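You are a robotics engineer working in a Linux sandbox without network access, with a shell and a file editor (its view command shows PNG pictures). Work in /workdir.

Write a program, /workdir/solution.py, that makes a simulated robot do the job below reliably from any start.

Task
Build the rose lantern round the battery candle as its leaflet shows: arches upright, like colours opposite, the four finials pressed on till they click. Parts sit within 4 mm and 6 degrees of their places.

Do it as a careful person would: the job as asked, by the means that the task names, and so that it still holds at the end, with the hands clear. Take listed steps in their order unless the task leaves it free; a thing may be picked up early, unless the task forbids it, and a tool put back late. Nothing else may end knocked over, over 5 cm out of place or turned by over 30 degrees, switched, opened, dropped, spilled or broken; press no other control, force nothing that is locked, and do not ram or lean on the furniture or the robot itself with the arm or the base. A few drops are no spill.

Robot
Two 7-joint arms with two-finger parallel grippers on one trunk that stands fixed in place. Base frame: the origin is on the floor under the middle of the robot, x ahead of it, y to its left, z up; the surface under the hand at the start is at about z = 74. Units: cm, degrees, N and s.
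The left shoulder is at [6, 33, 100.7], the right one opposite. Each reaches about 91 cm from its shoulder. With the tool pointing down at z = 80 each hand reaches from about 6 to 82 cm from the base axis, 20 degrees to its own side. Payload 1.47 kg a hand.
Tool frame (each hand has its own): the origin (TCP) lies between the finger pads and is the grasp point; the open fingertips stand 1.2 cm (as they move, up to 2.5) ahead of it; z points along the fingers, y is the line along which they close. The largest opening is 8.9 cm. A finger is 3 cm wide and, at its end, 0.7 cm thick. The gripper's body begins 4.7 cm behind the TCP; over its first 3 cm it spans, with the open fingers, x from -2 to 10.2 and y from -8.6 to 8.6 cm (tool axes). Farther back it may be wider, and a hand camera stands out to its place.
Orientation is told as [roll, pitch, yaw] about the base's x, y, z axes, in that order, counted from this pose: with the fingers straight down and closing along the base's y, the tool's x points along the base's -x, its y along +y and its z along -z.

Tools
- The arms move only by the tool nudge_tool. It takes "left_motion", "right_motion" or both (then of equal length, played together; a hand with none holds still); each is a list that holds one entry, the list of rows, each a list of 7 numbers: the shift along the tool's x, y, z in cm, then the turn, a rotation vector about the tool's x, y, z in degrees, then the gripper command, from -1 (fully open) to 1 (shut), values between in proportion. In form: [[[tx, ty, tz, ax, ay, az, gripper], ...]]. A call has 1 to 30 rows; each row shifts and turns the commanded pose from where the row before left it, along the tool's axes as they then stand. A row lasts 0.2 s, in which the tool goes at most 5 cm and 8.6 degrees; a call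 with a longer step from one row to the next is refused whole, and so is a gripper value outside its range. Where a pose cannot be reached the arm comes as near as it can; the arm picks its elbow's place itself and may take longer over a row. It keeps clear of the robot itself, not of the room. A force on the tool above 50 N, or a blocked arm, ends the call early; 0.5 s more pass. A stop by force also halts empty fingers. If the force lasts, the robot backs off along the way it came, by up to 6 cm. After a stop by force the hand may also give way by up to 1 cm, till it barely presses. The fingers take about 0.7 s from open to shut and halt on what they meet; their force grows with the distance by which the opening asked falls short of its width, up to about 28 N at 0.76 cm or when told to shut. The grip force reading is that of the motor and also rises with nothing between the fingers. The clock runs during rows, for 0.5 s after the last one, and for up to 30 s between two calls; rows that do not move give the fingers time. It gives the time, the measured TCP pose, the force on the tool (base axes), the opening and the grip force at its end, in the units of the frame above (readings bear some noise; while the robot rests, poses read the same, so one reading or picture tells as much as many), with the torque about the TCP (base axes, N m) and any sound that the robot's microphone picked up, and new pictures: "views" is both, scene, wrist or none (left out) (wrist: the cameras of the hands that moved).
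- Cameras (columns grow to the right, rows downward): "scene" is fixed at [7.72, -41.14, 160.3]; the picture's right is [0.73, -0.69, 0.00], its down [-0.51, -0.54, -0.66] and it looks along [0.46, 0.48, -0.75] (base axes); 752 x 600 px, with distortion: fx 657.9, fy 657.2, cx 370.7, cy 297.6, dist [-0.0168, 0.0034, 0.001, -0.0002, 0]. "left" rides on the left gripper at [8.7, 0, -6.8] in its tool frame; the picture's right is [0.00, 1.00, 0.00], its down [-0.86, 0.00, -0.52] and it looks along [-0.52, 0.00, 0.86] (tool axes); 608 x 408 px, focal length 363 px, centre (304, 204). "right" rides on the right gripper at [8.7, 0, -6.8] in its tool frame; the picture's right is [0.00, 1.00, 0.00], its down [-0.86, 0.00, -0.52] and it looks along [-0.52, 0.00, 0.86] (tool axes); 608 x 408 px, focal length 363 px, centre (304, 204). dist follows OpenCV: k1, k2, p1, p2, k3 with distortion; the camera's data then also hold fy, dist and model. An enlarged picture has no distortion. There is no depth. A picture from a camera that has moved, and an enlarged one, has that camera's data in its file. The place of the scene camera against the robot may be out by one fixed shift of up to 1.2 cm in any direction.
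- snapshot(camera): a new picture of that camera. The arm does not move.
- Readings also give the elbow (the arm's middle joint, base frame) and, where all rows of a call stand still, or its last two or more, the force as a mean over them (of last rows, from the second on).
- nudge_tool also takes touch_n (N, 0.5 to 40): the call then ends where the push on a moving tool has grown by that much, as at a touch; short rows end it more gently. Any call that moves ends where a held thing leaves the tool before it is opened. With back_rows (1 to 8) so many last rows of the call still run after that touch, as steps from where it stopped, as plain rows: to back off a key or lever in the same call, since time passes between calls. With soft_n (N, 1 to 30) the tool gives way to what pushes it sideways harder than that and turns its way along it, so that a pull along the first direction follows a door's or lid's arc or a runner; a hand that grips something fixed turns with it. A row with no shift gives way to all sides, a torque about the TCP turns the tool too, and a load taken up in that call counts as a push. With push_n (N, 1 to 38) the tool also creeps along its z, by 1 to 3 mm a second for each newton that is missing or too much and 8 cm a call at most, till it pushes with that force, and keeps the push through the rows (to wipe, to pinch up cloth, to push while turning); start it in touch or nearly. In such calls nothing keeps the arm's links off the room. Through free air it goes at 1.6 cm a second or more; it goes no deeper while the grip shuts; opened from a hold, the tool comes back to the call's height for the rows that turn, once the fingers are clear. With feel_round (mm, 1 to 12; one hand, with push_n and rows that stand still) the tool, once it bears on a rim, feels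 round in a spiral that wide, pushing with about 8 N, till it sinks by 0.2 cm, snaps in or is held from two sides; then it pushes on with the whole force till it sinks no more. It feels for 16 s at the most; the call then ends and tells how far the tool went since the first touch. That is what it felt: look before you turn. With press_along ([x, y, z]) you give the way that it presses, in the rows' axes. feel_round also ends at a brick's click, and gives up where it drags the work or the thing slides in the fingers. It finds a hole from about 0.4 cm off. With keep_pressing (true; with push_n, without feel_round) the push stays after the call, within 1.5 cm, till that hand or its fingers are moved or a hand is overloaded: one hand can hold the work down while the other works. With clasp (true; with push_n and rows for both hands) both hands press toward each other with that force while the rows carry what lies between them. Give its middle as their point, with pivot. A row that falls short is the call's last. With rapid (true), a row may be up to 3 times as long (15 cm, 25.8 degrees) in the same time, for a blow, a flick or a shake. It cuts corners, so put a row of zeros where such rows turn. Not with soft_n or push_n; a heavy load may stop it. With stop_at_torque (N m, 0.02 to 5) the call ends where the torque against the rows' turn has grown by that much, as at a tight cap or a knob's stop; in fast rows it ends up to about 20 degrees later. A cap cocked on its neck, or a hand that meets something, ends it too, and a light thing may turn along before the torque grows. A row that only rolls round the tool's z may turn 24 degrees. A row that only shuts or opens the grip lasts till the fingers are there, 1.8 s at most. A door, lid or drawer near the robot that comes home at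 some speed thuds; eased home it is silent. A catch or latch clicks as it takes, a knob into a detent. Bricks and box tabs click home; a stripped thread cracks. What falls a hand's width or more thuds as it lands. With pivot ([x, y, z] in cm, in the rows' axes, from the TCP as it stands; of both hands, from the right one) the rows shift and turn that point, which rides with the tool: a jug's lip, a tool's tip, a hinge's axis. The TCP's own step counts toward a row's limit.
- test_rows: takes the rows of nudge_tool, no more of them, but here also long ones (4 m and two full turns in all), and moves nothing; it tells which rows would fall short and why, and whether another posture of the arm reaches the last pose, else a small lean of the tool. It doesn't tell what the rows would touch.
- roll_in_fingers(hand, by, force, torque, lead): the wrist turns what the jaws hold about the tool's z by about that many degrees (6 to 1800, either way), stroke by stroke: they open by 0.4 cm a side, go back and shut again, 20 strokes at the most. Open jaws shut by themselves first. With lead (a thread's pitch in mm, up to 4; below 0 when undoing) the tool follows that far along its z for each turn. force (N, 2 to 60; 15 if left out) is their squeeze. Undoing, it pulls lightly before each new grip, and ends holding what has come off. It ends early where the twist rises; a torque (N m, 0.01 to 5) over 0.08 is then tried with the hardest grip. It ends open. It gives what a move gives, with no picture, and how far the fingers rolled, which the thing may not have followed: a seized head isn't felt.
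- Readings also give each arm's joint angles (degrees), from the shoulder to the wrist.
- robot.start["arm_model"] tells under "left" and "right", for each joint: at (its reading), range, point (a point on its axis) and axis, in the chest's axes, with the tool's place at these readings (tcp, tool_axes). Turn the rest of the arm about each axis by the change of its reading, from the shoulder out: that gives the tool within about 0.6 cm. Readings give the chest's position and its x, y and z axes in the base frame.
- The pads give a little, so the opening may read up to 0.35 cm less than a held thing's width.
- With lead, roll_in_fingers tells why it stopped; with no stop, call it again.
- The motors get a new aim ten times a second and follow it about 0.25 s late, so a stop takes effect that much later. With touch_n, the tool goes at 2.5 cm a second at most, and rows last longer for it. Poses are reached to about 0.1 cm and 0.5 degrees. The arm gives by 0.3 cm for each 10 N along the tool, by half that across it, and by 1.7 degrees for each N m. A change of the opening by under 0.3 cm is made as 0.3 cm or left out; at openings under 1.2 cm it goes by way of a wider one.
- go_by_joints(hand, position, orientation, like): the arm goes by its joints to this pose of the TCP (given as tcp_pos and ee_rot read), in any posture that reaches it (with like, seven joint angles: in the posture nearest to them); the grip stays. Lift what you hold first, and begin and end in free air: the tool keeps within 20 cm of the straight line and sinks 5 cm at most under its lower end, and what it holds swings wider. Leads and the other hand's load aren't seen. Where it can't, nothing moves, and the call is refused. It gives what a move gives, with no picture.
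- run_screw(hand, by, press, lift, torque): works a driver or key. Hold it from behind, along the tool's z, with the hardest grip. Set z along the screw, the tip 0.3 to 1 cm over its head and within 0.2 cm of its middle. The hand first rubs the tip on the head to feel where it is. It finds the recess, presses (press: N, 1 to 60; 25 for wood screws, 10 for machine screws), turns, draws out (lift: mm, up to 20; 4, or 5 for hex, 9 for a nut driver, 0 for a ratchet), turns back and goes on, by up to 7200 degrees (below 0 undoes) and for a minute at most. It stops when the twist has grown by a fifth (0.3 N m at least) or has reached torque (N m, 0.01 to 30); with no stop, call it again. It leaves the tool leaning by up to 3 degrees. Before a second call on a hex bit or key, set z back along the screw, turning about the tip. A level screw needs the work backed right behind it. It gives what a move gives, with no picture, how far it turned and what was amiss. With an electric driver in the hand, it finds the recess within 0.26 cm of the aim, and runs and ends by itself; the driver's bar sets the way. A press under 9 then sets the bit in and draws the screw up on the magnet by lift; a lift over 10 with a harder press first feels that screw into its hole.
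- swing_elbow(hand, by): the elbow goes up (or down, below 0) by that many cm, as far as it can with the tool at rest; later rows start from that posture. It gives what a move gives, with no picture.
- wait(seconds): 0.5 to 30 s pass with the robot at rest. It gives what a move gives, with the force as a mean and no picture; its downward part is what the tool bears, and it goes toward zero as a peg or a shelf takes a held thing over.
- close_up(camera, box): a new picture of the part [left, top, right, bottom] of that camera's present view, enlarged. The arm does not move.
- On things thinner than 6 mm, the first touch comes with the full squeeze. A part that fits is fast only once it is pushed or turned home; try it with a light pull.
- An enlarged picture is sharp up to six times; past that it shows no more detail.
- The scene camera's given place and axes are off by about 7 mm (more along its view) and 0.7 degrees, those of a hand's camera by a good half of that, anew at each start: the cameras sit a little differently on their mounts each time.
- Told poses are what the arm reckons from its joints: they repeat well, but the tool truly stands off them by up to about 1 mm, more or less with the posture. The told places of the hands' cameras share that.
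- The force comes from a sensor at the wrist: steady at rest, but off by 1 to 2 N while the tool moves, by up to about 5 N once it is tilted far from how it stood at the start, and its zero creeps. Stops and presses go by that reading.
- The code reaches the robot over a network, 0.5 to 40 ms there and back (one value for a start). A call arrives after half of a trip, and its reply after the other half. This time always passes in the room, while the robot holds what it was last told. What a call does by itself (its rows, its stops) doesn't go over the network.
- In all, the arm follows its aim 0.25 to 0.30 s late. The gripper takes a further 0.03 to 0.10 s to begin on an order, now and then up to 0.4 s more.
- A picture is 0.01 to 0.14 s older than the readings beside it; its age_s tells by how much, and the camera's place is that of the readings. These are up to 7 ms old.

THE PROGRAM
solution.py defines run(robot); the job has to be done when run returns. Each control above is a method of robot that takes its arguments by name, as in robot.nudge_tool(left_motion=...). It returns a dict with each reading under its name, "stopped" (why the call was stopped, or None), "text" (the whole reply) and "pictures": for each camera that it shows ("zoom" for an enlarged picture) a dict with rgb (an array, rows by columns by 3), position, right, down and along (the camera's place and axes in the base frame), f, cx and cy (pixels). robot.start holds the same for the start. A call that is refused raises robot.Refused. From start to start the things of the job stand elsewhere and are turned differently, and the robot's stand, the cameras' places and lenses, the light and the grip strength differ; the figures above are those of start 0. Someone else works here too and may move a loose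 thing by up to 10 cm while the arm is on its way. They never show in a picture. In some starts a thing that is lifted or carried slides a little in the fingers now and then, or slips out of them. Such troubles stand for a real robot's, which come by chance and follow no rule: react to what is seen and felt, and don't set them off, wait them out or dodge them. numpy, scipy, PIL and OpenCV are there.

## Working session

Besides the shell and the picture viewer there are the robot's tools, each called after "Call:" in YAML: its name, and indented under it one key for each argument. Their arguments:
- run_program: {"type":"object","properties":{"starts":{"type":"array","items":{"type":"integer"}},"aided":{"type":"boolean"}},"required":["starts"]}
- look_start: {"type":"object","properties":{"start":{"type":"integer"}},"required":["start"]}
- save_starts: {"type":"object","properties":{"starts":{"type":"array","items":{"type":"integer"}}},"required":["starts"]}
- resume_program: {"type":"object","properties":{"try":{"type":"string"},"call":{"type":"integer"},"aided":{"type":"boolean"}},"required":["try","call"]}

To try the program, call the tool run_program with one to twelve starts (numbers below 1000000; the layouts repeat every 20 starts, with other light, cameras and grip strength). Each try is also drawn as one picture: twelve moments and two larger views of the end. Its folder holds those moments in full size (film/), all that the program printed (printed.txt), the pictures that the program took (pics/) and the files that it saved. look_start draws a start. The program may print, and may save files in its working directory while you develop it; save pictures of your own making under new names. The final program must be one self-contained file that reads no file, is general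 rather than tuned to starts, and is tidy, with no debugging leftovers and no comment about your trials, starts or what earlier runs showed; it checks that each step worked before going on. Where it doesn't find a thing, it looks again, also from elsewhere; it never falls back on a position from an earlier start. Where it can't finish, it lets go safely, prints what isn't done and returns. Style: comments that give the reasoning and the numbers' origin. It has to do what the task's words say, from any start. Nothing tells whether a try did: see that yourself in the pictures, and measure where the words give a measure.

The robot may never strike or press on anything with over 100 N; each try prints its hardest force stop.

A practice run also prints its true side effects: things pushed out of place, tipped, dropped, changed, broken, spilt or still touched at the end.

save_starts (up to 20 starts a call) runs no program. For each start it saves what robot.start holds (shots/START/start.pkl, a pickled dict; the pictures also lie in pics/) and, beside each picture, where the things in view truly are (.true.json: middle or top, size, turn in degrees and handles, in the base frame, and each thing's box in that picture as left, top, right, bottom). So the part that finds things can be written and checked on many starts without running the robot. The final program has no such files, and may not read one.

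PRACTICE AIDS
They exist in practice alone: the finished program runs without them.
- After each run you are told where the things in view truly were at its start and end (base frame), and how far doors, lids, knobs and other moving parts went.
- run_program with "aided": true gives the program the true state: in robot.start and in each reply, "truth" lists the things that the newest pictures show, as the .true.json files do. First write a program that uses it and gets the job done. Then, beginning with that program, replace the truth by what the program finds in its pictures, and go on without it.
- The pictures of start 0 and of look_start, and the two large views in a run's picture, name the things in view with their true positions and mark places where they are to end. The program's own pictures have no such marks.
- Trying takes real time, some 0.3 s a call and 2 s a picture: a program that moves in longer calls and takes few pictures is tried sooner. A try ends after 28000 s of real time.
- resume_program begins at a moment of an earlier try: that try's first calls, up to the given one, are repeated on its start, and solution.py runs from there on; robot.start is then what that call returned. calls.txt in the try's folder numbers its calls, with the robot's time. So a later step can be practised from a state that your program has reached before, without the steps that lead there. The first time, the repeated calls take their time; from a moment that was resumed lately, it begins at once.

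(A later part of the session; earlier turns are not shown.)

```bash
cd /workdir; wc -l src/*.py; cat src/g_job.py
```

```text
   232 src/a_base.py
   250 src/b_hand.py
   219 src/c_shapes.py
   506 src/d_vision.py
   122 src/e_grips.py
   263 src/f_cell.py
   549 src/g_job.py
    20 src/t_survey.py
  2161 total


# ---------------------------------------------------------------- handling

PIN = POST_LONG - POST_SHOULDER
# How far over its seat a part meets the opening that it has to find, and from how high it is lined up.
MOUTH = {CANDLE: RECESS_DEEP, POST: SOCKET_DEEP, RED: SHOULDER, GREEN: SHOULDER, CROWN: PIN, FINIAL: PIN - CROWN_THICK}
HOVER = {shape: mouth + (PIN + 0.4 if shape in PANELS else 0.9) for shape, mouth in MOUTH.items()}


class Handler(Cell):
    """The single moves: looking closely, taking, setting in, setting down, pressing and pushing.

    Touches are set just over the force reading's 1 to 2 N of error, and the rows are short where one is expected.
    """

    def send(self, tools, cost_for, opening):
        """Sends the hand that has it easier to the best of these poses; gives the hand and that pose's index."""
        costs = {hand: cost_for(hand) for hand in self.hands}
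        hand = min(costs, key=lambda hand: costs[hand].min())
        hand.other.rest()
        hand.grip(opening)
        return hand, hand.travel_to_best(tools, costs[hand])

    def close_views(self, part):
        """Close pictures of a part and 2 cm round it, each from another side."""
        spot, boxes = part.middle, [box for other in self.parts(part) for box in other.boxes()]
        points = np.vstack([part.corners() + by for by in circle(2, 90)])
        away = 4 + np.linalg.norm(points - spot, axis=1).max()
        turns = list(itertools.product(range(0, 360, 30), (0, 15, 30, 45), (0, 7)))
        tools = [Pose(spot - (away + more) * R[:, 2] - 1.5 * R[:, 0], R)
                 for yaw, tilt, more in turns for R in [tool_axes(yaw, tilt)]]
        eyes = np.array([tool.at(CAMERA_AT) for tool in tools])
        wish = np.array([abs(tilt - 20) / 30 + more / 5 + 5 * hidden(eye, part.corners(), boxes).mean()
                         for (_, tilt, more), eye in zip(turns, eyes)])
        efforts = {hand: effort(hand, tools, hand_balls(FULL_OPEN) + [0, 0, 0, 1.5], 0, self.obstacles())
                   for hand in self.hands}
        for _ in range(3):
            hand, best = self.send(tools, lambda hand: efforts[hand] + wish, FULL_OPEN)
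            yield hand.look(points)
            efforts[hand.other] += 2
            apart = np.degrees(np.arccos(np.clip(unit(eyes - spot) @ unit(eyes[best] - spot), -1, 1)))
            wish += 0.2 * np.maximum(40 - apart, 0)    # views 40 degrees apart fix the depth well

    def examine(self, part):
        """Finds out just how a part lies. For a finial on a level floor one picture is enough."""
        rough, spot, views = part.pose, part.middle, []
        for view in self.close_views(part):
            views.append(view)
            if part.shape is FINIAL and len(views) == 1:
                part.pose = finial_pose(view, spot, self.floor_at(spot, spot[2] - 1)) or rough
                if part.pose is not rough and fit(views, [self.resting(part)], self.parts(), reach=0.3)[part] > 0.68 \
                        and not on_its_head(view, part.pose):
                    part.sure = True
                    return
        self.loose.remove(part)
        if flat_distance(spot, self.plinth.pose.p) < 9:
            self.verified(views, self.lantern_freedom(), 0.8)
        found = self.find_stray(views, part.shape, spot, [rough, part.pose])
        if not found:
            raise Trouble(f"the {part.name} isn't where it was seen")
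        part.pose, part.sure = found.pose, True
        self.loose.append(part)

    @staticmethod
    def way_back(part, grip):
        """How far the hand has to back off for its fingertips to clear the part."""
        return max(finger_tip(grip.opening) - grip.pose.inverse().at(part.shape.corners())[:, 2].min() + 1.3, 4)

    def pick(self, hand, part, pose, grip):
        """Looks once more from just short of the part, takes it and lifts it clear (the rack's slots are 1.4 deep)."""
        part.pose, back = pose, self.way_back(part, grip)
        hand.other.rest()
        hand.grip(grip.opening)
        for _ in range(3):
            before = tool_for(part.pose, grip)
            hand.travel(backed_off(before, back))
            if fit([hand.look(part.corners())], [self.resting(part)], self.parts())[part] < 0.5:
                part.sure = False
                hand.shunned.append((before, 0.7))    # if it is still there, this view doesn't show it well
                raise Trouble(f"the {part.name} isn't where it was seen")
            tool = tool_for(part.pose, grip)
            if np.linalg.norm(tool.p - before.p) < 0.5 and angle_of(tool.R.T @ before.R) < 6:
                break
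        flat = grip.by_edges and bool(self.level_pose(part))
        start, end = backed_off(tool, back - 1), backed_off(tool, 0.8 * flat)
        touched = hand.follow(between(hand.aim, start, 0.4) + between(start, end, 0.4), touch_n=7)
        if touched and np.linalg.norm(hand.pose.p - tool.p) > 0.45:
            hand.go(backed_off(tool, back))
            hand.shunned.append((tool, 0.7))
            raise NoWay(f"the fingers met something on their way to the {part.name}")
        if flat and not touched:    # 2 mm edges are only caught with the fingertips right on the floor
            hand.go(backed_off(tool, -0.6), 0.06, touch_n=3)
        trace(hand, tool)
        hand.grip(0)
        trace(hand, tool)
        taken = hand.pose
        if max(grip.width - 0.4, 0.08) < hand.opening < grip.width + 0.3:    # the pads give by up to 0.35
            self.loose.remove(part)
            hand.load, hand.held = part, grip
            hand.hold = Pose((taken.inverse() @ tool).p * [1, 0, 1]) @ grip.pose.inverse()
            lifted = [tool.moved(up * Z) for up in np.arange(2.6, 14, 0.5)]
            free = clearance(carried(part.shape.balls_at(hand.hold), lifted), self.obstacles()) > 0.8
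            if not hand.go(lifted[free.argmax()], 0.5, touch_n=12):
                return
            hand.go(taken, 0.5, touch_n=12)    # it is caught on something
            hand.load = None
            self.loose.append(part)
        part.sure = False
        hand.shunned.append((tool, 0.7))
        hand.grip(grip.opening)
        hand.go(backed_off(tool, back))
        raise Trouble(f"the fingers didn't get the {part.name}")

    def release(self, hand):
        part = hand.load
        part.pose, part.sure, hand.load = hand.pose @ hand.hold, False, None
        self.loose.append(part)
        hand.grip(hand.held.opening)
        hand.go(backed_off(hand.aim, self.way_back(part, hand.held)), 1.0)

    def set_down(self, hand, targets, extra=0.0):
        """Puts the held part on the easiest of these places."""
        tools = [target @ hand.hold.inverse() for target in targets]
        cost = effort(hand, tools, hand.held.balls, 3, self.obstacles()) + extra
        hand.other.rest()
        goal = tools[hand.travel_to_best([tool.moved(3 * Z) for tool in tools], cost)]
        if not hand.go(goal.moved(0.8 * Z), 0.3, touch_n=5):
            hand.go(goal.moved(-0.4 * Z), 0.06, touch_n=3)
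        trace(hand, goal)
        self.release(hand)

    @staticmethod
    def in_hand(hand, play, slid):
        """The pads fix a part across them; along them it may have turned, or slid down."""
        across, shape = hand.pose.R[:, 1], hand.load.shape
        hand.load.pose = (hand.pose @ hand.hold).moved(slid * (across[2] * across - Z))
        firm = shape in RACKED and hand.held in STANDING_GRIPS[shape]    # flat faces on the whole pads
        along = 0.3 * play + 0.15 * (shape in PANELS)    # a panel was only seen edge-on before the grip
        return Freedom([hand.load], [along, 0.04, 0.3 * play], [0.3 if firm else 1, 4 * play, 0.4], hand.pose @ Pose(Z))

    def observe(self, hand, points):
        """Brings the other hand's camera to where it sees the held part from the side."""
        other, across, target = hand.other, hand.pose.R[:, 1], points.mean(0)
        best = 1.0 if hand.load.shape in RACKED else 0.7    # the fingers hide a small part from straight across
        tools, costs = [], []
        for bearing, slope, away in itertools.product(range(0, 360, 15), (38, 50, 60), (25, 32, 40)):
            R = tool_axes(bearing + 180, slope - 69)    # the target shows 10 degrees above the picture's middle
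            eye = target + away * turn(Z, bearing) @ turn(Y, -slope) @ X
            facing = abs(turn(Z, bearing)[:, 0] @ across)
            if facing > 0.4:
                tools.append(Pose(eye - R @ CAMERA_AT, R))
                costs.append(4 * abs(best - facing) + slope / 30 + away / 15)
        cost = effort(other, tools, other.balls() + [0, 0, 0, 1.6], 1, self.obstacles()) + costs
        cost[other.gap_to_other(tools, other.arm.solve(tools)[0]) < 6] = np.inf
        with contextlib.suppress(NoWay):
            other.travel_to_best(tools, cost)
            return True
        return False

    def measure(self, hand, views):
        """Fits the held part and the lantern together; true if the part may have slid in the fingers.

        A slide has to fit clearly better to be believed, except where two cameras see a big part: they fix it anyway.
        """
        part, start, fits, big = hand.load, self.plinth.pose, [], hand.load.shape not in ROUND
        for play, slid in [(0.2, 0), (1, 0), (1, 0.8), (1, 1.6), (1, 2.4)][big and len(views) > 1:]:
            self.plinth.pose = start
            for view in views:
                view.slack[:] = 0
            lantern = self.lantern_freedom()
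            shares = fit(views, [lantern, self.in_hand(hand, play, slid)], self.loose, slack=[0.04, 0.15][:len(views)])
            fits.append((shares[part] + shares[lantern] - 0.1 * play - 0.03 * slid, shares[lantern], shares[part],
                         part.pose, self.plinth.pose))
            if shares[part] > 0.85:
                break
        best = max(fits, key=lambda entry: entry[0])
        _, built, held, pose, plinth = best
        self.put_lantern(start)
        if built < 0.45:
            raise Trouble("the lantern isn't where it was seen")
        if held < 0.3:
            raise Trouble(f"the {part.name} can't be made out in the fingers")
        hand.hold, self.plinth.pose = hand.pose.inverse() @ pose, plinth
        return len(fits) > 1 if big else best is not fits[0]

    def line_up(self, hand, seat, watch):
        """Measures the held part against the lantern in the same pictures and corrects, till they agree.

        A slide along its own camera's line of sight doesn't show; where that matters, the other hand watches.
        """
        part, shape, watched = hand.load, hand.load.shape, None
        mouth = np.vstack([CORNERS * 1.25, CORNERS * 1.25 + PIN * Z]) + (seat.p[2] + MOUTH[shape]) * Z
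        for _ in range(5):
            part.pose = hand.pose @ hand.hold
            points = np.vstack([part.corners(), self.plinth.pose.at(mouth)])
            if watch and watched is None:
                watched = self.observe(hand, points)
            watch = self.measure(hand, [h.look(points) for h in (hand, hand.other)[:1 + bool(watched)]])
            if watch and watched is None:
                continue
            goal = self.plinth.pose @ seat @ hand.hold.inverse()
            over = goal.moved(HOVER[shape] * Z)
            if np.linalg.norm(over.p - hand.pose.p) < 0.3 and angle_of(over.R.T @ hand.pose.R) < 1:
                break
            hand.go(over, 0.5, touch_n=8)
        return goal

    @staticmethod
    def lower(hand, goal, mouth):
        """Lowers the part till it touches, slowly where it may; gives its height over the goal."""
        entry = goal.moved((mouth - 0.5) * Z)
        with contextlib.suppress(NoWay):
            if not hand.go(goal.moved((mouth + 0.5) * Z), 0.3, touch_n=6):
                hand.go(entry, 0.07, touch_n=5)
            # Fits are finer than the arm moves. A part that sits on a chamfer is led round under 4 N till it slips in.
            for radius in (0.12, 0.2, 0.3):
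                if 0.25 < hand.pose.p[2] - entry.p[2] < 0.8:
                    trace(hand, goal)
                    hand.bear([entry, *(entry.moved(by) for by in circle(radius, 30)), entry.moved(radius * X), entry])
            if hand.pose.p[2] < entry.p[2] + 0.25 and (mouth < 2 or not hand.go(goal.moved(0.4 * Z), 0.3, touch_n=7)):
                hand.go(goal.moved(-0.65 * Z), 0.08, touch_n=5)
        trace(hand, goal)
        return hand.pose.p[2] - goal.p[2]

    def mount(self, hand, meant=None):
        """Sets the held part into an open place, into the meant one if it can."""
        part, shape, short, seats = hand.load, hand.load.shape, hand.held.short, self.seats(hand.load)
        tools = [self.plinth.pose @ seat @ hand.hold.inverse() for seat in seats]
        unmeant = [20 * (meant is not None and flat_distance(seat.p, meant.p) > 1) for seat in seats]
        # The first look is from 2 cm higher if that is in reach: the part may have slid down in the fingers.
        rises = (HOVER[shape] + 2, HOVER[shape])
        cost = np.hstack([effort(hand, [tool.moved(short * Z) for tool in tools], hand.held.balls, rise - short,
                                 self.obstacles()) + unmeant - 2 * rise for rise in rises])
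        hand.other.rest()
        seat = seats[hand.travel_to_best([tool.moved(rise * Z) for rise in rises for tool in tools], cost) % len(seats)]
        clicks, awkward = self.clicks, shape in (*PANELS, CROWN) or hand.held not in STANDING_GRIPS[shape]
        # In, a part stands well below its opening's mouth. A finial has the press to come, and may have slid a little.
        enough = 0.65 if shape is FINIAL else 0.3
        for attempt in range(3):
            goal = self.line_up(hand, seat, awkward or attempt > 0)
            if self.lower(hand, goal.moved(short * Z), MOUTH[shape] - short) < enough:
                break
            hand.go(goal.moved(HOVER[shape] * Z), 0.5)
        else:
            raise Trouble(f"the {part.name} doesn't go in")
        if shape is FINIAL:
            hand.press()
        self.release(hand)
        # One more picture. If that leaves a doubt, or a finial hasn't clicked, the part gets a close look next.
        part.pose = self.plinth.pose @ seat
        view = hand.look(np.vstack([self.plinth.corners(), part.corners()]))
        share = fit([view], [self.lantern_freedom(), Freedom([part], [0.1] * 3, [1, 1, 1.5])], self.loose)[part]
        if self.clicks > clicks if shape is FINIAL else share > 0.5 and self.seat_of(part):
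            self.count_in(part, seat)

    def count_in(self, part, seat):
        self.loose.remove(part)
        self.mounted[part] = seat

    def poise(self, part, moves):
        """Brings shut fingertips over the handiest of these (spot, way on from there, cost).

        Gives the hand, its pose with the fingertips 0.5 cm over that spot, and that way.
< truncated lines 274-284 >
...   # should it fail, another spot or slant may do better
        return hand, tools[best], ways[best]

    def touch_top(self, part, moves):
        hand, tool, way = self.poise(part, moves)
        if not hand.go(tool.moved(-1.9 * Z), 0.08, touch_n=4):
            hand.go(tool.moved(2 * Z))
            raise Trouble(f"the {part.name} isn't where it was seen")
        return hand, way

    def press_top(self, part):
        """Presses on a finial with the fingertips: its sides may be too smooth for the pads to drive it home."""
        hand, _ = self.touch_top(part, [(part.pose.at(FINIAL_LONG * Z), 0 * Z, 0)])
        hand.press()
        hand.shift(3 * Z, 0.5)

    def push(self, part, ways):
        """Pushes a part from behind, 1 cm up: that is over the tray's rim and rails, and puts no weight on the tray."""
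        body, (low, *_, top), moves = part.shape.balls_at(part.pose), sorted(part.corners()[:, 2]), []
        if top < low + 1.4:
            raise NoWay(f"the {part.name} is too flat to push")
        for rank, way in enumerate(ways):
            ahead, aside, _ = ((body[:, :3] - part.middle) @ turn(Z, heading(way))).T
            behind = (body[:, 3] - ahead)[np.abs(aside) < 2].max(initial=0) + 2.2    # a finger is 3.2 cm wide
            moves.append((np.r_[(part.middle - behind * unit(way))[:2], low + 0.5], way + unit(way), rank / 3))
        hand, tool, way = self.poise(part, moves)
        if not hand.go(tool, 0.2, touch_n=4):
            hand.shift(way, 0.2, touch_n=4)
            part.pose = part.pose.moved(way - unit(way))
        hand.go(tool.moved(3 * Z), 0.5)

    def drag(self, part, way):
        """Draws a part along with 5 N on its top."""
        body = part.shape.balls_at(part.pose)
        hand, _ = self.touch_top(part, [(ball[:3] + ball[3] * Z, way, flat_distance(ball[:3], part.middle) / 3)
                                        for ball in body[::len(body) // 10 + 1]])
        start = hand.aim.moved(-0.5 * Z)
        hand.bear(between(hand.aim, start, 0.2) + between(start, start.moved(way), 0.3))
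        hand.shift(3 * Z, 0.5)
        part.pose = part.pose.moved(way)

    def shove(self, part):
        """Moves a part that no grip fits 3 cm toward where there is room and reach."""
        body, around = part.shape.balls_at(part.pose), self.obstacles(part)

        def room(way):
            course = carried(body, [Pose(share * way) for share in (0, 0.25, 0.5, 1)])
            gaps = np.array([clearance(course, [box]) for box in around])
            pushed = np.maximum(np.minimum(gaps[:, :1], 0.5) - gaps, 0)    # nothing else is to be moved along
            return (np.minimum(gaps, 2.5) - 10 * pushed).sum() - 0.15 * flat_distance(part.middle + way, [46, 0, 0])

        ways, part.sure = sorted(circle(3, 15), key=room, reverse=True), False
        try:
            self.push(part, ways[:6])
        except NoWay:
            self.drag(part, ways[0])
            raise Trouble(f"what the {part.name} lay on may have been dragged along") from None


# ---------------------------------------------------------------- the job

PATIENCE = 12    # attempts at one part


class Builder(Handler):
    """Decides what is done next."""
    errand, origin, tries = None, None, 0    # of the part in hand: what is to be done with it, and where it came from
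    silent = 0                               # finials that were pressed without a click

    def to_do(self):
        done = [part.shape for part in self.mounted]
        return [shape for shape, count in KIT.items() for _ in range(count - done.count(shape))]

    def ways(self, part, grips, targets, rise):
        """For each target, the easiest way to bring the part there: its cost, and (hand, part, pose, grip)."""
        poses, boxes, takes = alike(part.shape, part.pose), self.obstacles(part), []
        for hand in self.hands:
            costs = np.array([effort(hand, [tool_for(pose, grip) for pose in poses], grip.balls, 3.5, boxes)
                              + grip.cost for grip in grips])
            takes += [(costs[i].min(), (hand, part, poses[costs[i].argmin()], grips[i]))
                      for i in costs.min(1).argsort()[:8] if np.isfinite(costs[i].min())]
        costs = np.array([np.full(len(targets), np.inf)] + [
            cost + self.effort_at(hand, grip, targets, rise, boxes) for cost, (hand, _, _, grip) in takes])
        return costs.min(0), [takes[i - 1][1] if i else None for i in costs.argmin(0)]

    @staticmethod
    def effort_at(hand, grip, targets, rise, boxes):
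        tools = [(target @ grip.pose).moved(grip.short * stands(target) * Z) for target in targets]
        return effort(hand, tools, grip.balls, max(rise - grip.short, 3), boxes)

    def choose(self, shape, parts):
        """Which part goes next, how and where to, so that those after it can reach their places too."""
        places = self.open_places(shape)
        targets = [self.plinth.pose @ seat for slot in places for seat in alike(shape, slot)]
        table = {}
        for part in parts:
            costs, how = self.ways(part, STANDING_GRIPS[shape], targets, HOVER[shape])
            for slot, seats in zip(places, np.arange(len(targets)).reshape(len(places), -1)):
                best = seats[costs[seats].argmin()]
                table[part, slot] = min(costs[best], 100), how[best]
        plans = [list(zip(parts, order)) for order in itertools.permutations(places, len(parts))]
        plans = [plan for plan in plans if opposite([*plan, *self.mounted.items()])]
        plan = min(plans, key=lambda plan: sum(table[pair][0] for pair in plan))
        part, slot = min((pair for pair in plan if pair[0].shape is shape), key=lambda pair: table[pair][0])
        return table[part, slot][1], slot

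    def carry(self, how, errand):
        self.errand, self.origin, self.tries = errand, how[2], 0
        self.pick(*how)
        errand(how[0])

    def free_spots(self, part):
        """Bare places for the part on the table before the robot, the roomiest first, each in twelve turns."""
        size = np.linalg.norm(part.corners() - part.middle, axis=1).max()
        room = ndimage.distance_transform_edt(self.bare > 0.6) * CELL - size
        near = (np.abs(GROUND[..., 0] - 45) < 11) & (np.abs(GROUND[..., 1]) < 34) & (room > 1)
        spots = GROUND[near][::5] + TABLE * Z
        gap = clearance(np.c_[spots + Z, np.full(len(spots), size)][:, None], self.obstacles(part)[2:])
        room = np.minimum(room[near][::5], gap)
        merit, chosen = np.where(room > 1, np.minimum(room, 7) - flat_distance(spots, [46, 0, 0]) / 15, -np.inf), []
        while len(chosen) < 6 and np.isfinite(merit).any():
            chosen.append(spots[merit.argmax()])
            merit[flat_distance(spots, chosen[-1]) < 7] = -np.inf
        if not chosen:
            raise Trouble("there is no room on the table")
        return [upright(p, yaw) for p in chosen for yaw in range(0, 360, 30)]

    def put_aside(self, hand):
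        """Puts the held part back or, failing that, on the table: flat if the grip allows, else just as it hangs."""
        part = hand.load
        part.pose = hand.pose @ hand.hold
        spots, hanging = self.free_spots(part), part.pose.moved(-np.r_[part.middle[:2], part.corners()[:, 2].min()])
        laid = [lying(part.shape, spot) for spot in spots if part.shape is not CROWN]
        hand.shunned.append((tool_for(self.origin, hand.held), 0.7))
        self.set_down(hand, [self.origin, *laid, *(spot @ hanging for spot in spots)],
                      np.repeat([0, 15, 30], [1, len(laid), len(spots)]))

    def bring_on(self, part):
        """Takes a part that may lie anyhow one move nearer to its place.

        Posts and panels are raised straight into their places, candle and finials first stood on the table. Where
        the hand can't get at a part's top end, it is laid down elsewhere; where no grip fits, it is shoved clear.
        """
        shape, boxes = part.shape, self.obstacles(part)
        if shape in ROUND and not stands(part.pose):
            grips, targets, rise = RAISING_GRIPS[shape], self.free_spots(part), 3
            errand = functools.partial(self.set_down, targets=targets)
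        else:
            grips = STANDING_GRIPS[shape] + RAISING_GRIPS[shape] * (shape in RACKED and lean(part.pose) > LEANING)
            targets, rise, errand = [self.plinth.pose @ seat for seat in self.seats(part)], HOVER[shape], self.mount
        costs, how = self.ways(part, grips, targets, rise)
        if costs.min() > 7 and shape is not CROWN and lean(part.pose) > (35 if shape in ROUND else LEANING):
            laid = [lying(shape, spot) for spot in self.free_spots(part)]
            later = np.min([self.effort_at(hand, grip, laid, 5, boxes) + grip.cost
                            + self.effort_at(hand, grip, targets, rise, boxes).min()
                            for hand in self.hands for grip in RAISING_GRIPS[shape]], 0)
            carrying, carry_how = self.ways(part, CARRYING_GRIPS[shape], laid, 3)
            if (carrying + later).min() + 2 < costs.min():    # worth a second grip
                costs, how = carrying + later, carry_how
                errand = functools.partial(self.set_down, targets=laid, extra=later)
        if np.isfinite(costs.min()):
            self.carry(how[costs.argmin()], errand)
        else:
            self.shove(part)

    def fetch(self, part):
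        """Brings a finial, or a part that has strayed, into its place; it may also have fallen in by itself."""
        for _ in range(6):
            if not part.sure:
                self.examine(part)
            seat = self.seat_of(part)
            if not seat:
                self.bring_on(part)
            else:
                clicks, part.pose = self.clicks, self.plinth.pose @ seat
                if part.shape is FINIAL:
                    self.press_top(part)
                    self.silent += self.clicks == clicks
                self.count_in(part, seat)
            if part in self.mounted:
                return
        raise Trouble(f"the {part.name} can't be brought to its place")

    def add(self, shape, attempt):
        for hand in self.hands:
            if hand.load:    # its errand was cut short; if that keeps failing, another grip may do better
                self.tries += 1
                return self.errand(hand) if self.tries < 3 else self.put_aside(hand)
        own = sorted((part for part in self.loose if part.shape is shape), key=lambda part: part.pose.p[0])
        if not own:
            raise Trouble(f"no {NAMES[shape]} is to be seen")
        # Strays go first, while most places are open, and those at the lantern before all. If one can't be got at,
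        # the next has its turn: with its neighbours gone there is more room.
        odd = [part for part in own if shape is FINIAL or not part.sure or lean(part.pose) > LEANING]
        odd.sort(key=lambda part: flat_distance(part.middle, self.plinth.pose.p) > 9)
        whose_turn = attempt // 3 % (len(odd) + (len(odd) < len(own)))
        if whose_turn < len(odd):
            return self.fetch(odd[whose_turn])
        ready = [part for part in self.loose if part.sure and lean(part.pose) < LEANING]
        how, slot = self.choose(shape, [part for part in ready if PLACES[part.shape] is PLACES[shape]])
        if not how:
            raise Trouble(f"no {NAMES[shape]} can be reached")
        return self.carry(how, functools.partial(self.mount, meant=slot))

    def get_clear(self):
        """Things may have moved: a hand that stands among them goes straight up as far as it can, then aside."""
        for hand in sorted(self.hands, key=lambda hand: hand.sign * hand.aim.p[1]):
            poses = between(hand.aim, hand.aim.at_height(max(hand.aim.p[2], 102)), 0.5)
            poses = poses[:np.r_[hand.arm.solve(poses)[1], np.inf].argmax()]
            with contextlib.suppress(NoWay):
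                hand.follow(poses if hand.aim.p[2] < 100 else [], touch_n=15)
        for hand in sorted(self.hands, key=lambda hand: -hand.sign * hand.aim.p[1]):
            hand.rest()

    def survey(self, round_):
        """Looks the table over. With a part in hand only the lantern matters, and one camera has to do."""
        if round_:
            self.get_clear()
        else:
            self.begin()
        views = self.look_round(round_)
        self.find_plinth(views)
        if any(hand.load for hand in self.hands):
            return
        before = self.loose
        doubtful = self.find_loose(views)
        for hand in self.hands:
            if not hand.calibrated:
                self.calibrate(hand)
                doubtful = self.find_loose(views)
        self.bare = level_map(views, "teal", [TABLE])
        for shape in KIT:
            guesses = [part.pose for part in doubtful if part.shape is shape]
            while self.missing(shape) and (part := self.find_stray(views, shape, None, guesses)):
                self.loose.append(part)
        for part in before:    # what isn't seen may be hidden: it counts as there until a close look tells otherwise
            if self.missing(part.shape) and all(flat_distance(part.middle, other.middle) > 1.5
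                                                for other in self.parts() if other.shape is part.shape):
                self.loose.append(Part(part.shape, part.pose, False))

    def build(self):
        """Adds part after part. After a setback the table is looked over anew, unless nothing can have moved."""
        rounds, attempt, stale = itertools.count(), 0, True
        while (left := self.to_do()) and attempt < PATIENCE:
            try:
                if stale:
                    self.survey(next(rounds))
                    stale = False
                self.add(left[0], attempt)
            except (Trouble, self.robot.Refused, ValueError) as trouble:    # ValueError: a picture with nothing to fit
                stale = stale or not isinstance(trouble, NoWay) or attempt % 3 == 2
                print(f"{'Looking again' if stale else 'Trying another way'}: {trouble}.")
            attempt += 1
            if self.to_do() != left:
                attempt = 0
                for hand in self.hands:
                    hand.shunned = []

    def finish(self):
        """Puts back what is still held, takes the hands away and tells how things stand."""
        for _ in range(3):
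            with contextlib.suppress(Trouble, self.robot.Refused):
                for hand in self.hands:
                    if hand.load:
                        self.put_aside(hand)
                self.get_clear()
                break
        left = [NAMES[shape] for shape in self.to_do()] + ["a finial's click"] * self.silent
        print("Not done: " + ", ".join(left) + "." if left else "Done: the lantern is built.")


def run(robot):
    builder = Builder(robot)
    builder.build()
    builder.finish()
```

```bash
cd /workdir; cat src/f_cell.py; head -50 runs/038_start109/calls.txt | cut -c1-220; ls runs/038_start109/pics | head -60
```

```text
# ---------------------------------------------------------------- what stands where

KIT = {CANDLE: 1, POST: 4, RED: 2, GREEN: 2, CROWN: 1, FINIAL: 4}    # in the leaflet's order
TABLE_BOX = (Pose([60, 0, TABLE - TOUCHABLE - 10]), np.array([42, 120, 10.0]))
SHELF_BOX = (Pose([100, 0, 140]), np.array([22, 120, 20.0]))    # over the table's back

SHOULDER = POST_SHOULDER - SOCKET_DEEP    # the crown's seat, over the plinth's top
SIDES = [Pose(R @ (4.5 * Y), R) for R in (turn(Z, a) for a in (0, 90, 180, 270))]
PLACES = {CANDLE: [Pose(-RECESS_DEEP * Z)],
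          POST: [Pose(corner - SOCKET_DEEP * Z) for corner in CORNERS],
          RED: SIDES,
          GREEN: SIDES,
          CROWN: [Pose(SHOULDER * Z)],
          FINIAL: [Pose(corner + (SHOULDER + CROWN_THICK) * Z) for corner in CORNERS]}


def opposite(pairs):
    """Whether, of these (part, place), the panels of one colour and only those face each other."""
    panels = [(part.shape, slot.p) for part, slot in pairs if part.shape in PANELS]
    return all((a is b) == (flat_distance(p, -q) < 1) for (a, p), (b, q) in itertools.combinations(panels, 2))


class Cell:
    """The robot and what it knows of the table."""

    def __init__(self, robot):
        self.robot, self.reply, self.clicks = robot, robot.start, 0
        self.hands = []
        self.hands += [Hand(self, "left"), Hand(self, "right")]
        self.scenery, self.floors, self.rails, self.bare = UNSEEN, [], [], None
        self.plinth, self.rack_at = None, None
        self.loose, self.mounted = [], {}    # mounted: each part's place in the plinth's frame

    def note(self, reply):
        self.reply = reply
        self.clicks += any(sound in str(reply.get("heard")) for sound in ("snap", "click"))
        return reply

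    def lantern(self):
        return [self.plinth, *self.mounted] if self.plinth else []

    def parts(self, but=None):
        return [part for part in self.lantern() + self.loose if part is not but]

    def obstacles(self, but=None):
        """The rails' boxes cover both ways that they may run; for a part within them, touch has to tell."""
        among = but and clearance(np.r_[but.middle[:2], TABLE, 0][None], self.rails) < 0
        return [TABLE_BOX, SHELF_BOX, *self.scenery, *self.rails * (not among),
                *(box for part in self.parts(but) for box in part.boxes())]

    def floor_at(self, p, near=TABLE):
        """Of the level tops under and over a spot, the one nearest to that height."""
        broad = [box for part in self.lantern() for box in part.boxes() if box[1].min() > 0.35]    # no pins or panels
        tops = [pose.p[2] + half[2] for pose, half in self.floors + self.rails + broad
                if (np.abs(pose.inverse().at(p)) < half)[:2].all()]
        return min(tops, key=lambda z: abs(z - near), default=TABLE)

    def open_places(self, shape):
        taken = [slot for part, slot in self.mounted.items() if PLACES[part.shape] is PLACES[shape]]
        return [slot for slot in PLACES[shape] if all(flat_distance(slot.p, other.p) > 1 for other in taken)]

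    def seats(self, part):
        """Every pose in the plinth's frame that the part may take."""
        return [seat for slot in self.open_places(part.shape) for seat in alike(part.shape, slot)
                if opposite([(part, slot), *self.mounted.items()])]

    def seat_of(self, part):
        """The seat that the part is in (the fits allow no place nearby), or None. A finial may still sit high."""
        for seat in self.seats(part):
            off = (self.plinth.pose @ seat).inverse() @ part.pose
            if flat_distance(off.p, 0) < 0.6 and abs(off.p[2]) < (0.9 if part.shape is FINIAL else 0.35) \
                    and (lean(off) if part.shape in ROUND else angle_of(off.R)) < 6:
                return seat
        return None

    def level_pose(self, part):
        """The exact standing or lying pose on a known floor that the part has; None if it is propped up."""
        pose, middle, low = part.pose, part.middle, part.corners()[:, 2].min()
        floor = self.floor_at(middle, low)
        if stands(pose):    # by its top, which is what gets gripped
            level = upright(np.r_[(2 * middle - pose.p)[:2], floor], pose.yaw)
        else:
            level = lying(part.shape, upright(np.r_[middle[:2], floor], heading(pose.R[:, 2])))
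        return level if angle_of(pose.R.T @ level.R) < 5 and abs((level.p - pose.p)[2]) < 0.5 else None

    def resting(self, part):
        """The freedom of a part at rest. On a floor it can only slide and turn; a panel may lean in its slot."""
        level = self.level_pose(part)
        if not level:
            return any_way(part, 0.12)
        part.pose = level
        if not stands(level):
            return Freedom([part], [0.3, 0.3, 0.03], [0.1, 0.4, 5], upright(part.middle, heading(level.R[:, 2])))
        swing = [2 if part.shape in PANELS else 0.3, 0.3, 0.01 if part.shape in ROUND else 5]
        return Freedom([part], [0.3, 0.3, 0.03], swing, Pose(2 * part.middle - level.p, level.R))

    def put_lantern(self, pose):
        self.plinth.pose = upright(np.r_[pose.p[:2], TABLE + PLINTH_HIGH], pose.yaw)
        for part, slot in self.mounted.items():
            part.pose = self.plinth.pose @ slot

    def lantern_freedom(self, rise=0.08):
        """The lantern stands level on the table; it only seems to rise and lean by what an arm is off its reading."""
        self.put_lantern(self.plinth.pose)
        return Freedom(self.lantern(), [0.2, 0.2, rise], [0.15, 0.15, 1.0])

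    def begin(self):
        """Both hands go up, back from the leaflet, and into the posture that the plans assume."""
        for hand in self.hands:
            hand.go(hand.aim.at_height(max(hand.aim.p[2], 104)), 3)
            hand.go(Pose([min(hand.aim.p[0], 40), hand.aim.p[1], 106], hand.aim.R), 3)
        for hand in sorted(self.hands, key=lambda hand: -abs(hand.aim.p[1])):
            hand.rest()

    def look_round(self, round_):
        """Pictures from each empty hand, 40 cm over the table. Later rounds look from elsewhere, and nearer too."""
        stations = [(51, 3, -25, 33), (58, 25, 0, 40), (46, 29, 0, 27)] + [(41, 12, -15, 25)] * (round_ > 0)
        views, (dx, dy) = [], [(0, 0), (2, 5), (-2, -6), (3, -3)][round_ % 4]
        strip = GROUND[(np.abs(GROUND[..., 0] - 38) < 6) & (np.abs(GROUND[..., 1]) < 30)][::7] + TABLE * Z
        for hand in self.hands:
            if hand.load:
                continue
            hand.other.rest()
            hand.grip(FULL_OPEN)
            own = []
            for x, y, yaw, tilt in stations:    # together they overlap all of the table that the arms reach
                hand.travel(Pose([x + dx, (y + dy) * hand.sign, 104], tool_axes(180 + yaw * hand.sign, tilt)))
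                own.append(hand.look())
            # The strip along the table's near edge is mostly bare: its colour tells the camera's cast and gain.
            table = [sample(view.rgb, view.pixels(strip)[None])[0][view.shows(strip)] for view in own]
            hand.balance = TABLE_COLOUR / np.median(np.vstack(table), 0)
            views += own
        keep_to_table(views)
        return views

    def calibrate(self, hand):
        """Finds how the camera sits on its mount: only then does the plinth show in one place from all sides."""
        hand.other.rest()
        self.put_lantern(self.plinth.pose)
        p, views = self.plinth.pose.p, []
        outward = heading(p - hand.arm.shoulder)
        for yaw, tilt, away in ((0, 35, 17), (75, 12, 12), (115, 25, 19), (-115, 25, 19), (-75, 12, 12), (0, 5, 11)):
            # Nearest to the wished view among those in reach and clear of things; the plinth shows between the fingers.
            choices = [(more + 2 * far, Pose(p - (away + far) * R[:, 2] - 2 * R[:, 0], R))
                       for more in (0, 10, 20, 30) for far in (0, 3, 6, 10)
                       for R in [tool_axes(outward + 180 + yaw * (1 - more / 50), tilt + more * (tilt < 30))]]
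            tools = [tool for _, tool in choices]
            cost = effort(hand, tools, hand.balls() + [0, 0, 0, 1.5], 0, self.obstacles())
            with contextlib.suppress(NoWay):
                hand.travel_to_best(tools, cost + [off / 10 for off, _ in choices])
                views.append(hand.look(self.plinth.corners()))
        if len(views) < 3:
            raise NoWay(f"the {hand.side} hand can't get round the plinth")
        poses = []
        for view in views:    # each on its own first, since the mount may be out by more than the edges' spacing
            part = Part(PLINTH, self.plinth.pose)
            if fit([view], [Freedom([part], [0.6, 0.6, 0.2], [0.4, 0.4, 2])], self.loose, reach=1.5)[part] < 0.5:
                raise Trouble("the plinth isn't where it was")
            poses.append(part.pose)
        # In each view, mount and plinth together must account for the offset seen.
        A = np.vstack([np.hstack([view.camera.R, -np.eye(3, 2)]) for view in views])
        b = np.concatenate([self.plinth.pose.p - pose.p for pose in poses])
        x = np.linalg.solve(A.T @ A + np.diag([0.02] * 3 + [0.001] * 2), A.T @ b)
        hand.mount[:3] += x[:3]
        self.plinth.pose = upright(self.plinth.pose.p + np.r_[x[3:], 0], poses[0].yaw)
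        share = fit(views, [self.lantern_freedom(0.01)], self.loose, reach=0.3, calibrate=True)[self.plinth]
        if share < 0.7:
            raise Trouble(f"the {hand.side} camera's views of the plinth don't agree")
        hand.calibrated = True

    def verified(self, views, freedom, reach=1.2):
        """Fits parts that move as one in the three views that show them best; gives the share of their edges found."""
        first, corners = freedom.parts[0], freedom.parts[0].corners()
        middle = corners.mean(0)
        best = sorted(views, key=lambda v: flat_distance(v.camera.p, middle) / 60 - v.shows(corners).mean())[:3]
        for view in best:
            view.slack[:] = 0
        return fit(best, [freedom], self.parts(first), reach=reach, slack=0.08)[freedom]

    def find_plinth(self, views):
        """By the plinth's top or, once that is covered, by the crown's; what is mounted tells which way round."""
        crown = [slot for part, slot in self.mounted.items() if part.shape is CROWN]
        top = TABLE + PLINTH_HIGH
        poses = find_squares(views, top + crown[0].p[2] + CROWN_THICK, 6, True) if crown \
            else find_squares(views, top, 6.5, None if self.mounted else False)
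        before, best = self.plinth, (0.4, None)
        self.plinth = None
        for pose in poses[:3] + ([before.pose] if before else []):
            for turned in alike(PLINTH, pose.at_height(top)) if self.mounted else [pose]:
                parts = [Part(PLINTH, turned), *(Part(p.shape, turned @ slot) for p, slot in self.mounted.items())]
                share = self.verified(views, Freedom(parts, [0.5, 0.5, 0.05], [0.1, 0.1, 3]))
                if before:    # while it looks alike all round, it keeps its turn
                    share += 0.03 * np.cos(np.radians(turned.yaw - before.pose.yaw))
                best = max(best, (share, parts[0].pose), key=lambda entry: entry[0])
        self.plinth = before
        if best[1] is None:
            raise Trouble("the plinth isn't to be seen")
        self.plinth = before or Part(PLINTH, None)
        self.put_lantern(best[1])

    def missing(self, shape):
        return KIT[shape] - sum(part.shape is shape for part in self.parts())

    def find_loose(self, views):
        """Of each kind, the likeliest parts that stand as they do in the rack or the tray; gives the doubtful ones."""
        # Each with how far the finder's pose may be turned off the part's, and the least share of edges.
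        finders = {POST: (find_posts, [0.7, 0.7, 12], 0.55),
                   RED: (lambda views: find_panels(views, "red"), [2, 0.5, 3], 0.45),
                   GREEN: (lambda views: find_panels(views, "green"), [2, 0.5, 3], 0.45),
                   CROWN: (find_crowns, [0.5, 0.5, 3], 0.55),
                   CANDLE: (find_candles, [0.3, 0.3, 1], 0.55)}
        first, before, self.loose, shares = self.bare is None, [part for part in self.loose if part.sure], [], {}
        for shape, (finder, swing, least) in finders.items():
            poses = finder(views) + [part.pose for part in before if part.shape is shape] if self.missing(shape) else []
            found = [Part(shape, pose) for pose in poses if self.in_the_open(pose.p) and lean(pose) < LEANING]
            shares.update({part: self.verified(views, Freedom([part], [0.4, 0.4, 0.15], swing)) for part in found})
            for part in sorted(found, key=lambda part: -shares[part]):
                # At a new place after a mishap, it may only look like one that stands there.
                part.sure = first or shares[part] > 0.8 or any(
                    other.shape is shape and flat_distance(other.middle, part.middle) < 1 for other in before)
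                if shares[part] > least and part.sure and self.missing(shape) and all(
                        flat_distance(part.middle, other.middle) > 1.5 for other in self.loose):
                    self.loose.append(part)
            if shape is GREEN:
                if first and len(self.loose) < 3:
                    raise Trouble("the rack isn't to be seen")
                self.rack_at = np.mean([part.pose.p for part in self.loose], 0) if first else self.rack_at
                self.scenery, self.floors = find_scenery(views, self.rack_at)
        for part in self.loose:
            on_rails = self.floor_at(part.pose.p) > TABLE and abs(part.pose.p[2] - TABLE - RAIL_TOP) < 0.4
            if part.shape is CROWN and on_rails:
                self.rails = [(part.pose.at_height(TABLE), np.array([*half, RAIL_TOP]))
                              for half in ((3.3, 6.4), (6.4, 3.3))]
            part.sure = bool(self.level_pose(part))
        flames = [part.pose.p for part in self.parts() if part.shape is CANDLE]
        spots = [pose.p for pose in find_finials(views)
                 if self.in_the_open(pose.p) and all(flat_distance(pose.p, p) > 2 for p in flames)]
        for p in spots[:self.missing(FINIAL)]:
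            self.loose.append(Part(FINIAL, upright(np.r_[p[:2], self.floor_at(p)]), False))
        return [part for part in shares if part not in self.loose or not part.sure]

    def find_stray(self, views, shape, near=None, guesses=()):
        """The likeliest part of that kind that no known one accounts for, however it lies; or None."""
        evidence = Evidence(views, shape, self.parts(), self.scenery)
        seats = [self.plinth.pose @ slot for slot in self.open_places(shape)]
        best = (0.7, None)    # its share of edges found and its colours' merit, together
        for pose in evidence.likeliest([*guesses, *seats, *evidence.poses(near)]):
            part = Part(shape, plainest(shape, pose), False)
            merit = self.verified(views, any_way(part, 0.3), 0.8) + evidence.merit(part.pose)
            part.pose = plainest(shape, part.pose)
            if shape is FINIAL:
                merit -= 0.5 * np.mean([on_its_head(view, part.pose) for view in views])
            best = max(best, (merit, part), key=lambda entry: entry[0])
        return best[1]

    def in_the_open(self, p):
        """Not a mounted part, nor a picture on the leaflet or the rose on the shirt."""
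        if self.mounted and np.abs(self.plinth.pose.inverse().at(p)[:2]).max() < 6.5:
            return False
        tall = [(pose, half) for pose, half in self.scenery if half[2] > 3 and self.scenery is not UNSEEN]
        return all(clearance(np.r_[p[:2], z, 0][None], tall) > 0 for z in TABLE + np.arange(1, 26, 3))
1 0.8 s nudge_tool
2 1.7 s nudge_tool
3 2.5 s nudge_tool
4 3.2 s nudge_tool
5 7.0 s go_by_joints
6 10.8 s go_by_joints
7 13.2 s go_by_joints
8 13.2 s snapshot
9 15.4 s go_by_joints
10 15.5 s snapshot
11 18.2 s nudge_tool
12 18.2 s snapshot
13 20.2 s go_by_joints
14 22.7 s go_by_joints
15 22.8 s snapshot
16 25.0 s go_by_joints
17 25.0 s snapshot
18 27.0 s nudge_tool
19 27.0 s snapshot
20 36.4 s go_by_joints
21 39.3 s go_by_joints
22 41.4 s nudge_tool
23 41.4 s close_up
24 43.2 s nudge_tool
25 45.3 s go_by_joints
26 45.3 s close_up
27 47.4 s go_by_joints
28 47.4 s close_up
29 51.9 s go_by_joints
30 55.8 s go_by_joints
31 56.7 s nudge_tool
32 56.7 s close_up
33 58.4 s nudge_tool
34 60.6 s go_by_joints
35 62.9 s nudge_tool
36 63.0 s close_up
37 64.5 s nudge_tool
38 66.6 s go_by_joints
39 66.7 s close_up
40 73.2 s nudge_tool
41 75.9 s go_by_joints
42 78.6 s go_by_joints
43 81.3 s go_by_joints
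44 81.3 s snapshot
45 82.7 s go_by_joints
46 82.8 s snapshot
47 84.8 s nudge_tool
48 84.8 s snapshot
49 86.8 s go_by_joints
50 86.9 s snapshot
000_left.json
000_left.png
000_right.json
000_right.png
000_scene.json
000_scene.png
010_left.json
010_left.png
012_left.json
012_left.png
015_left.json
015_left.png
018_right.json
018_right.png
021_right.json
021_right.png
023_right.json
023_right.png
029_zoom.json
029_zoom.png
032_zoom.json
032_zoom.png
035_zoom.json
035_zoom.png
040_zoom.json
040_zoom.png
045_zoom.json
045_zoom.png
048_zoom.json
048_zoom.png
055_left.json
055_left.png
057_left.json
057_left.png
060_left.json
060_left.png
062_left.json
062_left.png
066_right.json
066_right.png
068_right.json
068_right.png
071_right.json
071_right.png
073_right.json
073_right.png
078_zoom.json
078_zoom.png
081_zoom.json
081_zoom.png
083_zoom.json
083_zoom.png
088_zoom.json
088_zoom.png
093_zoom.json
093_zoom.png
096_zoom.json
096_zoom.png
103_left.json
103_left.png
```

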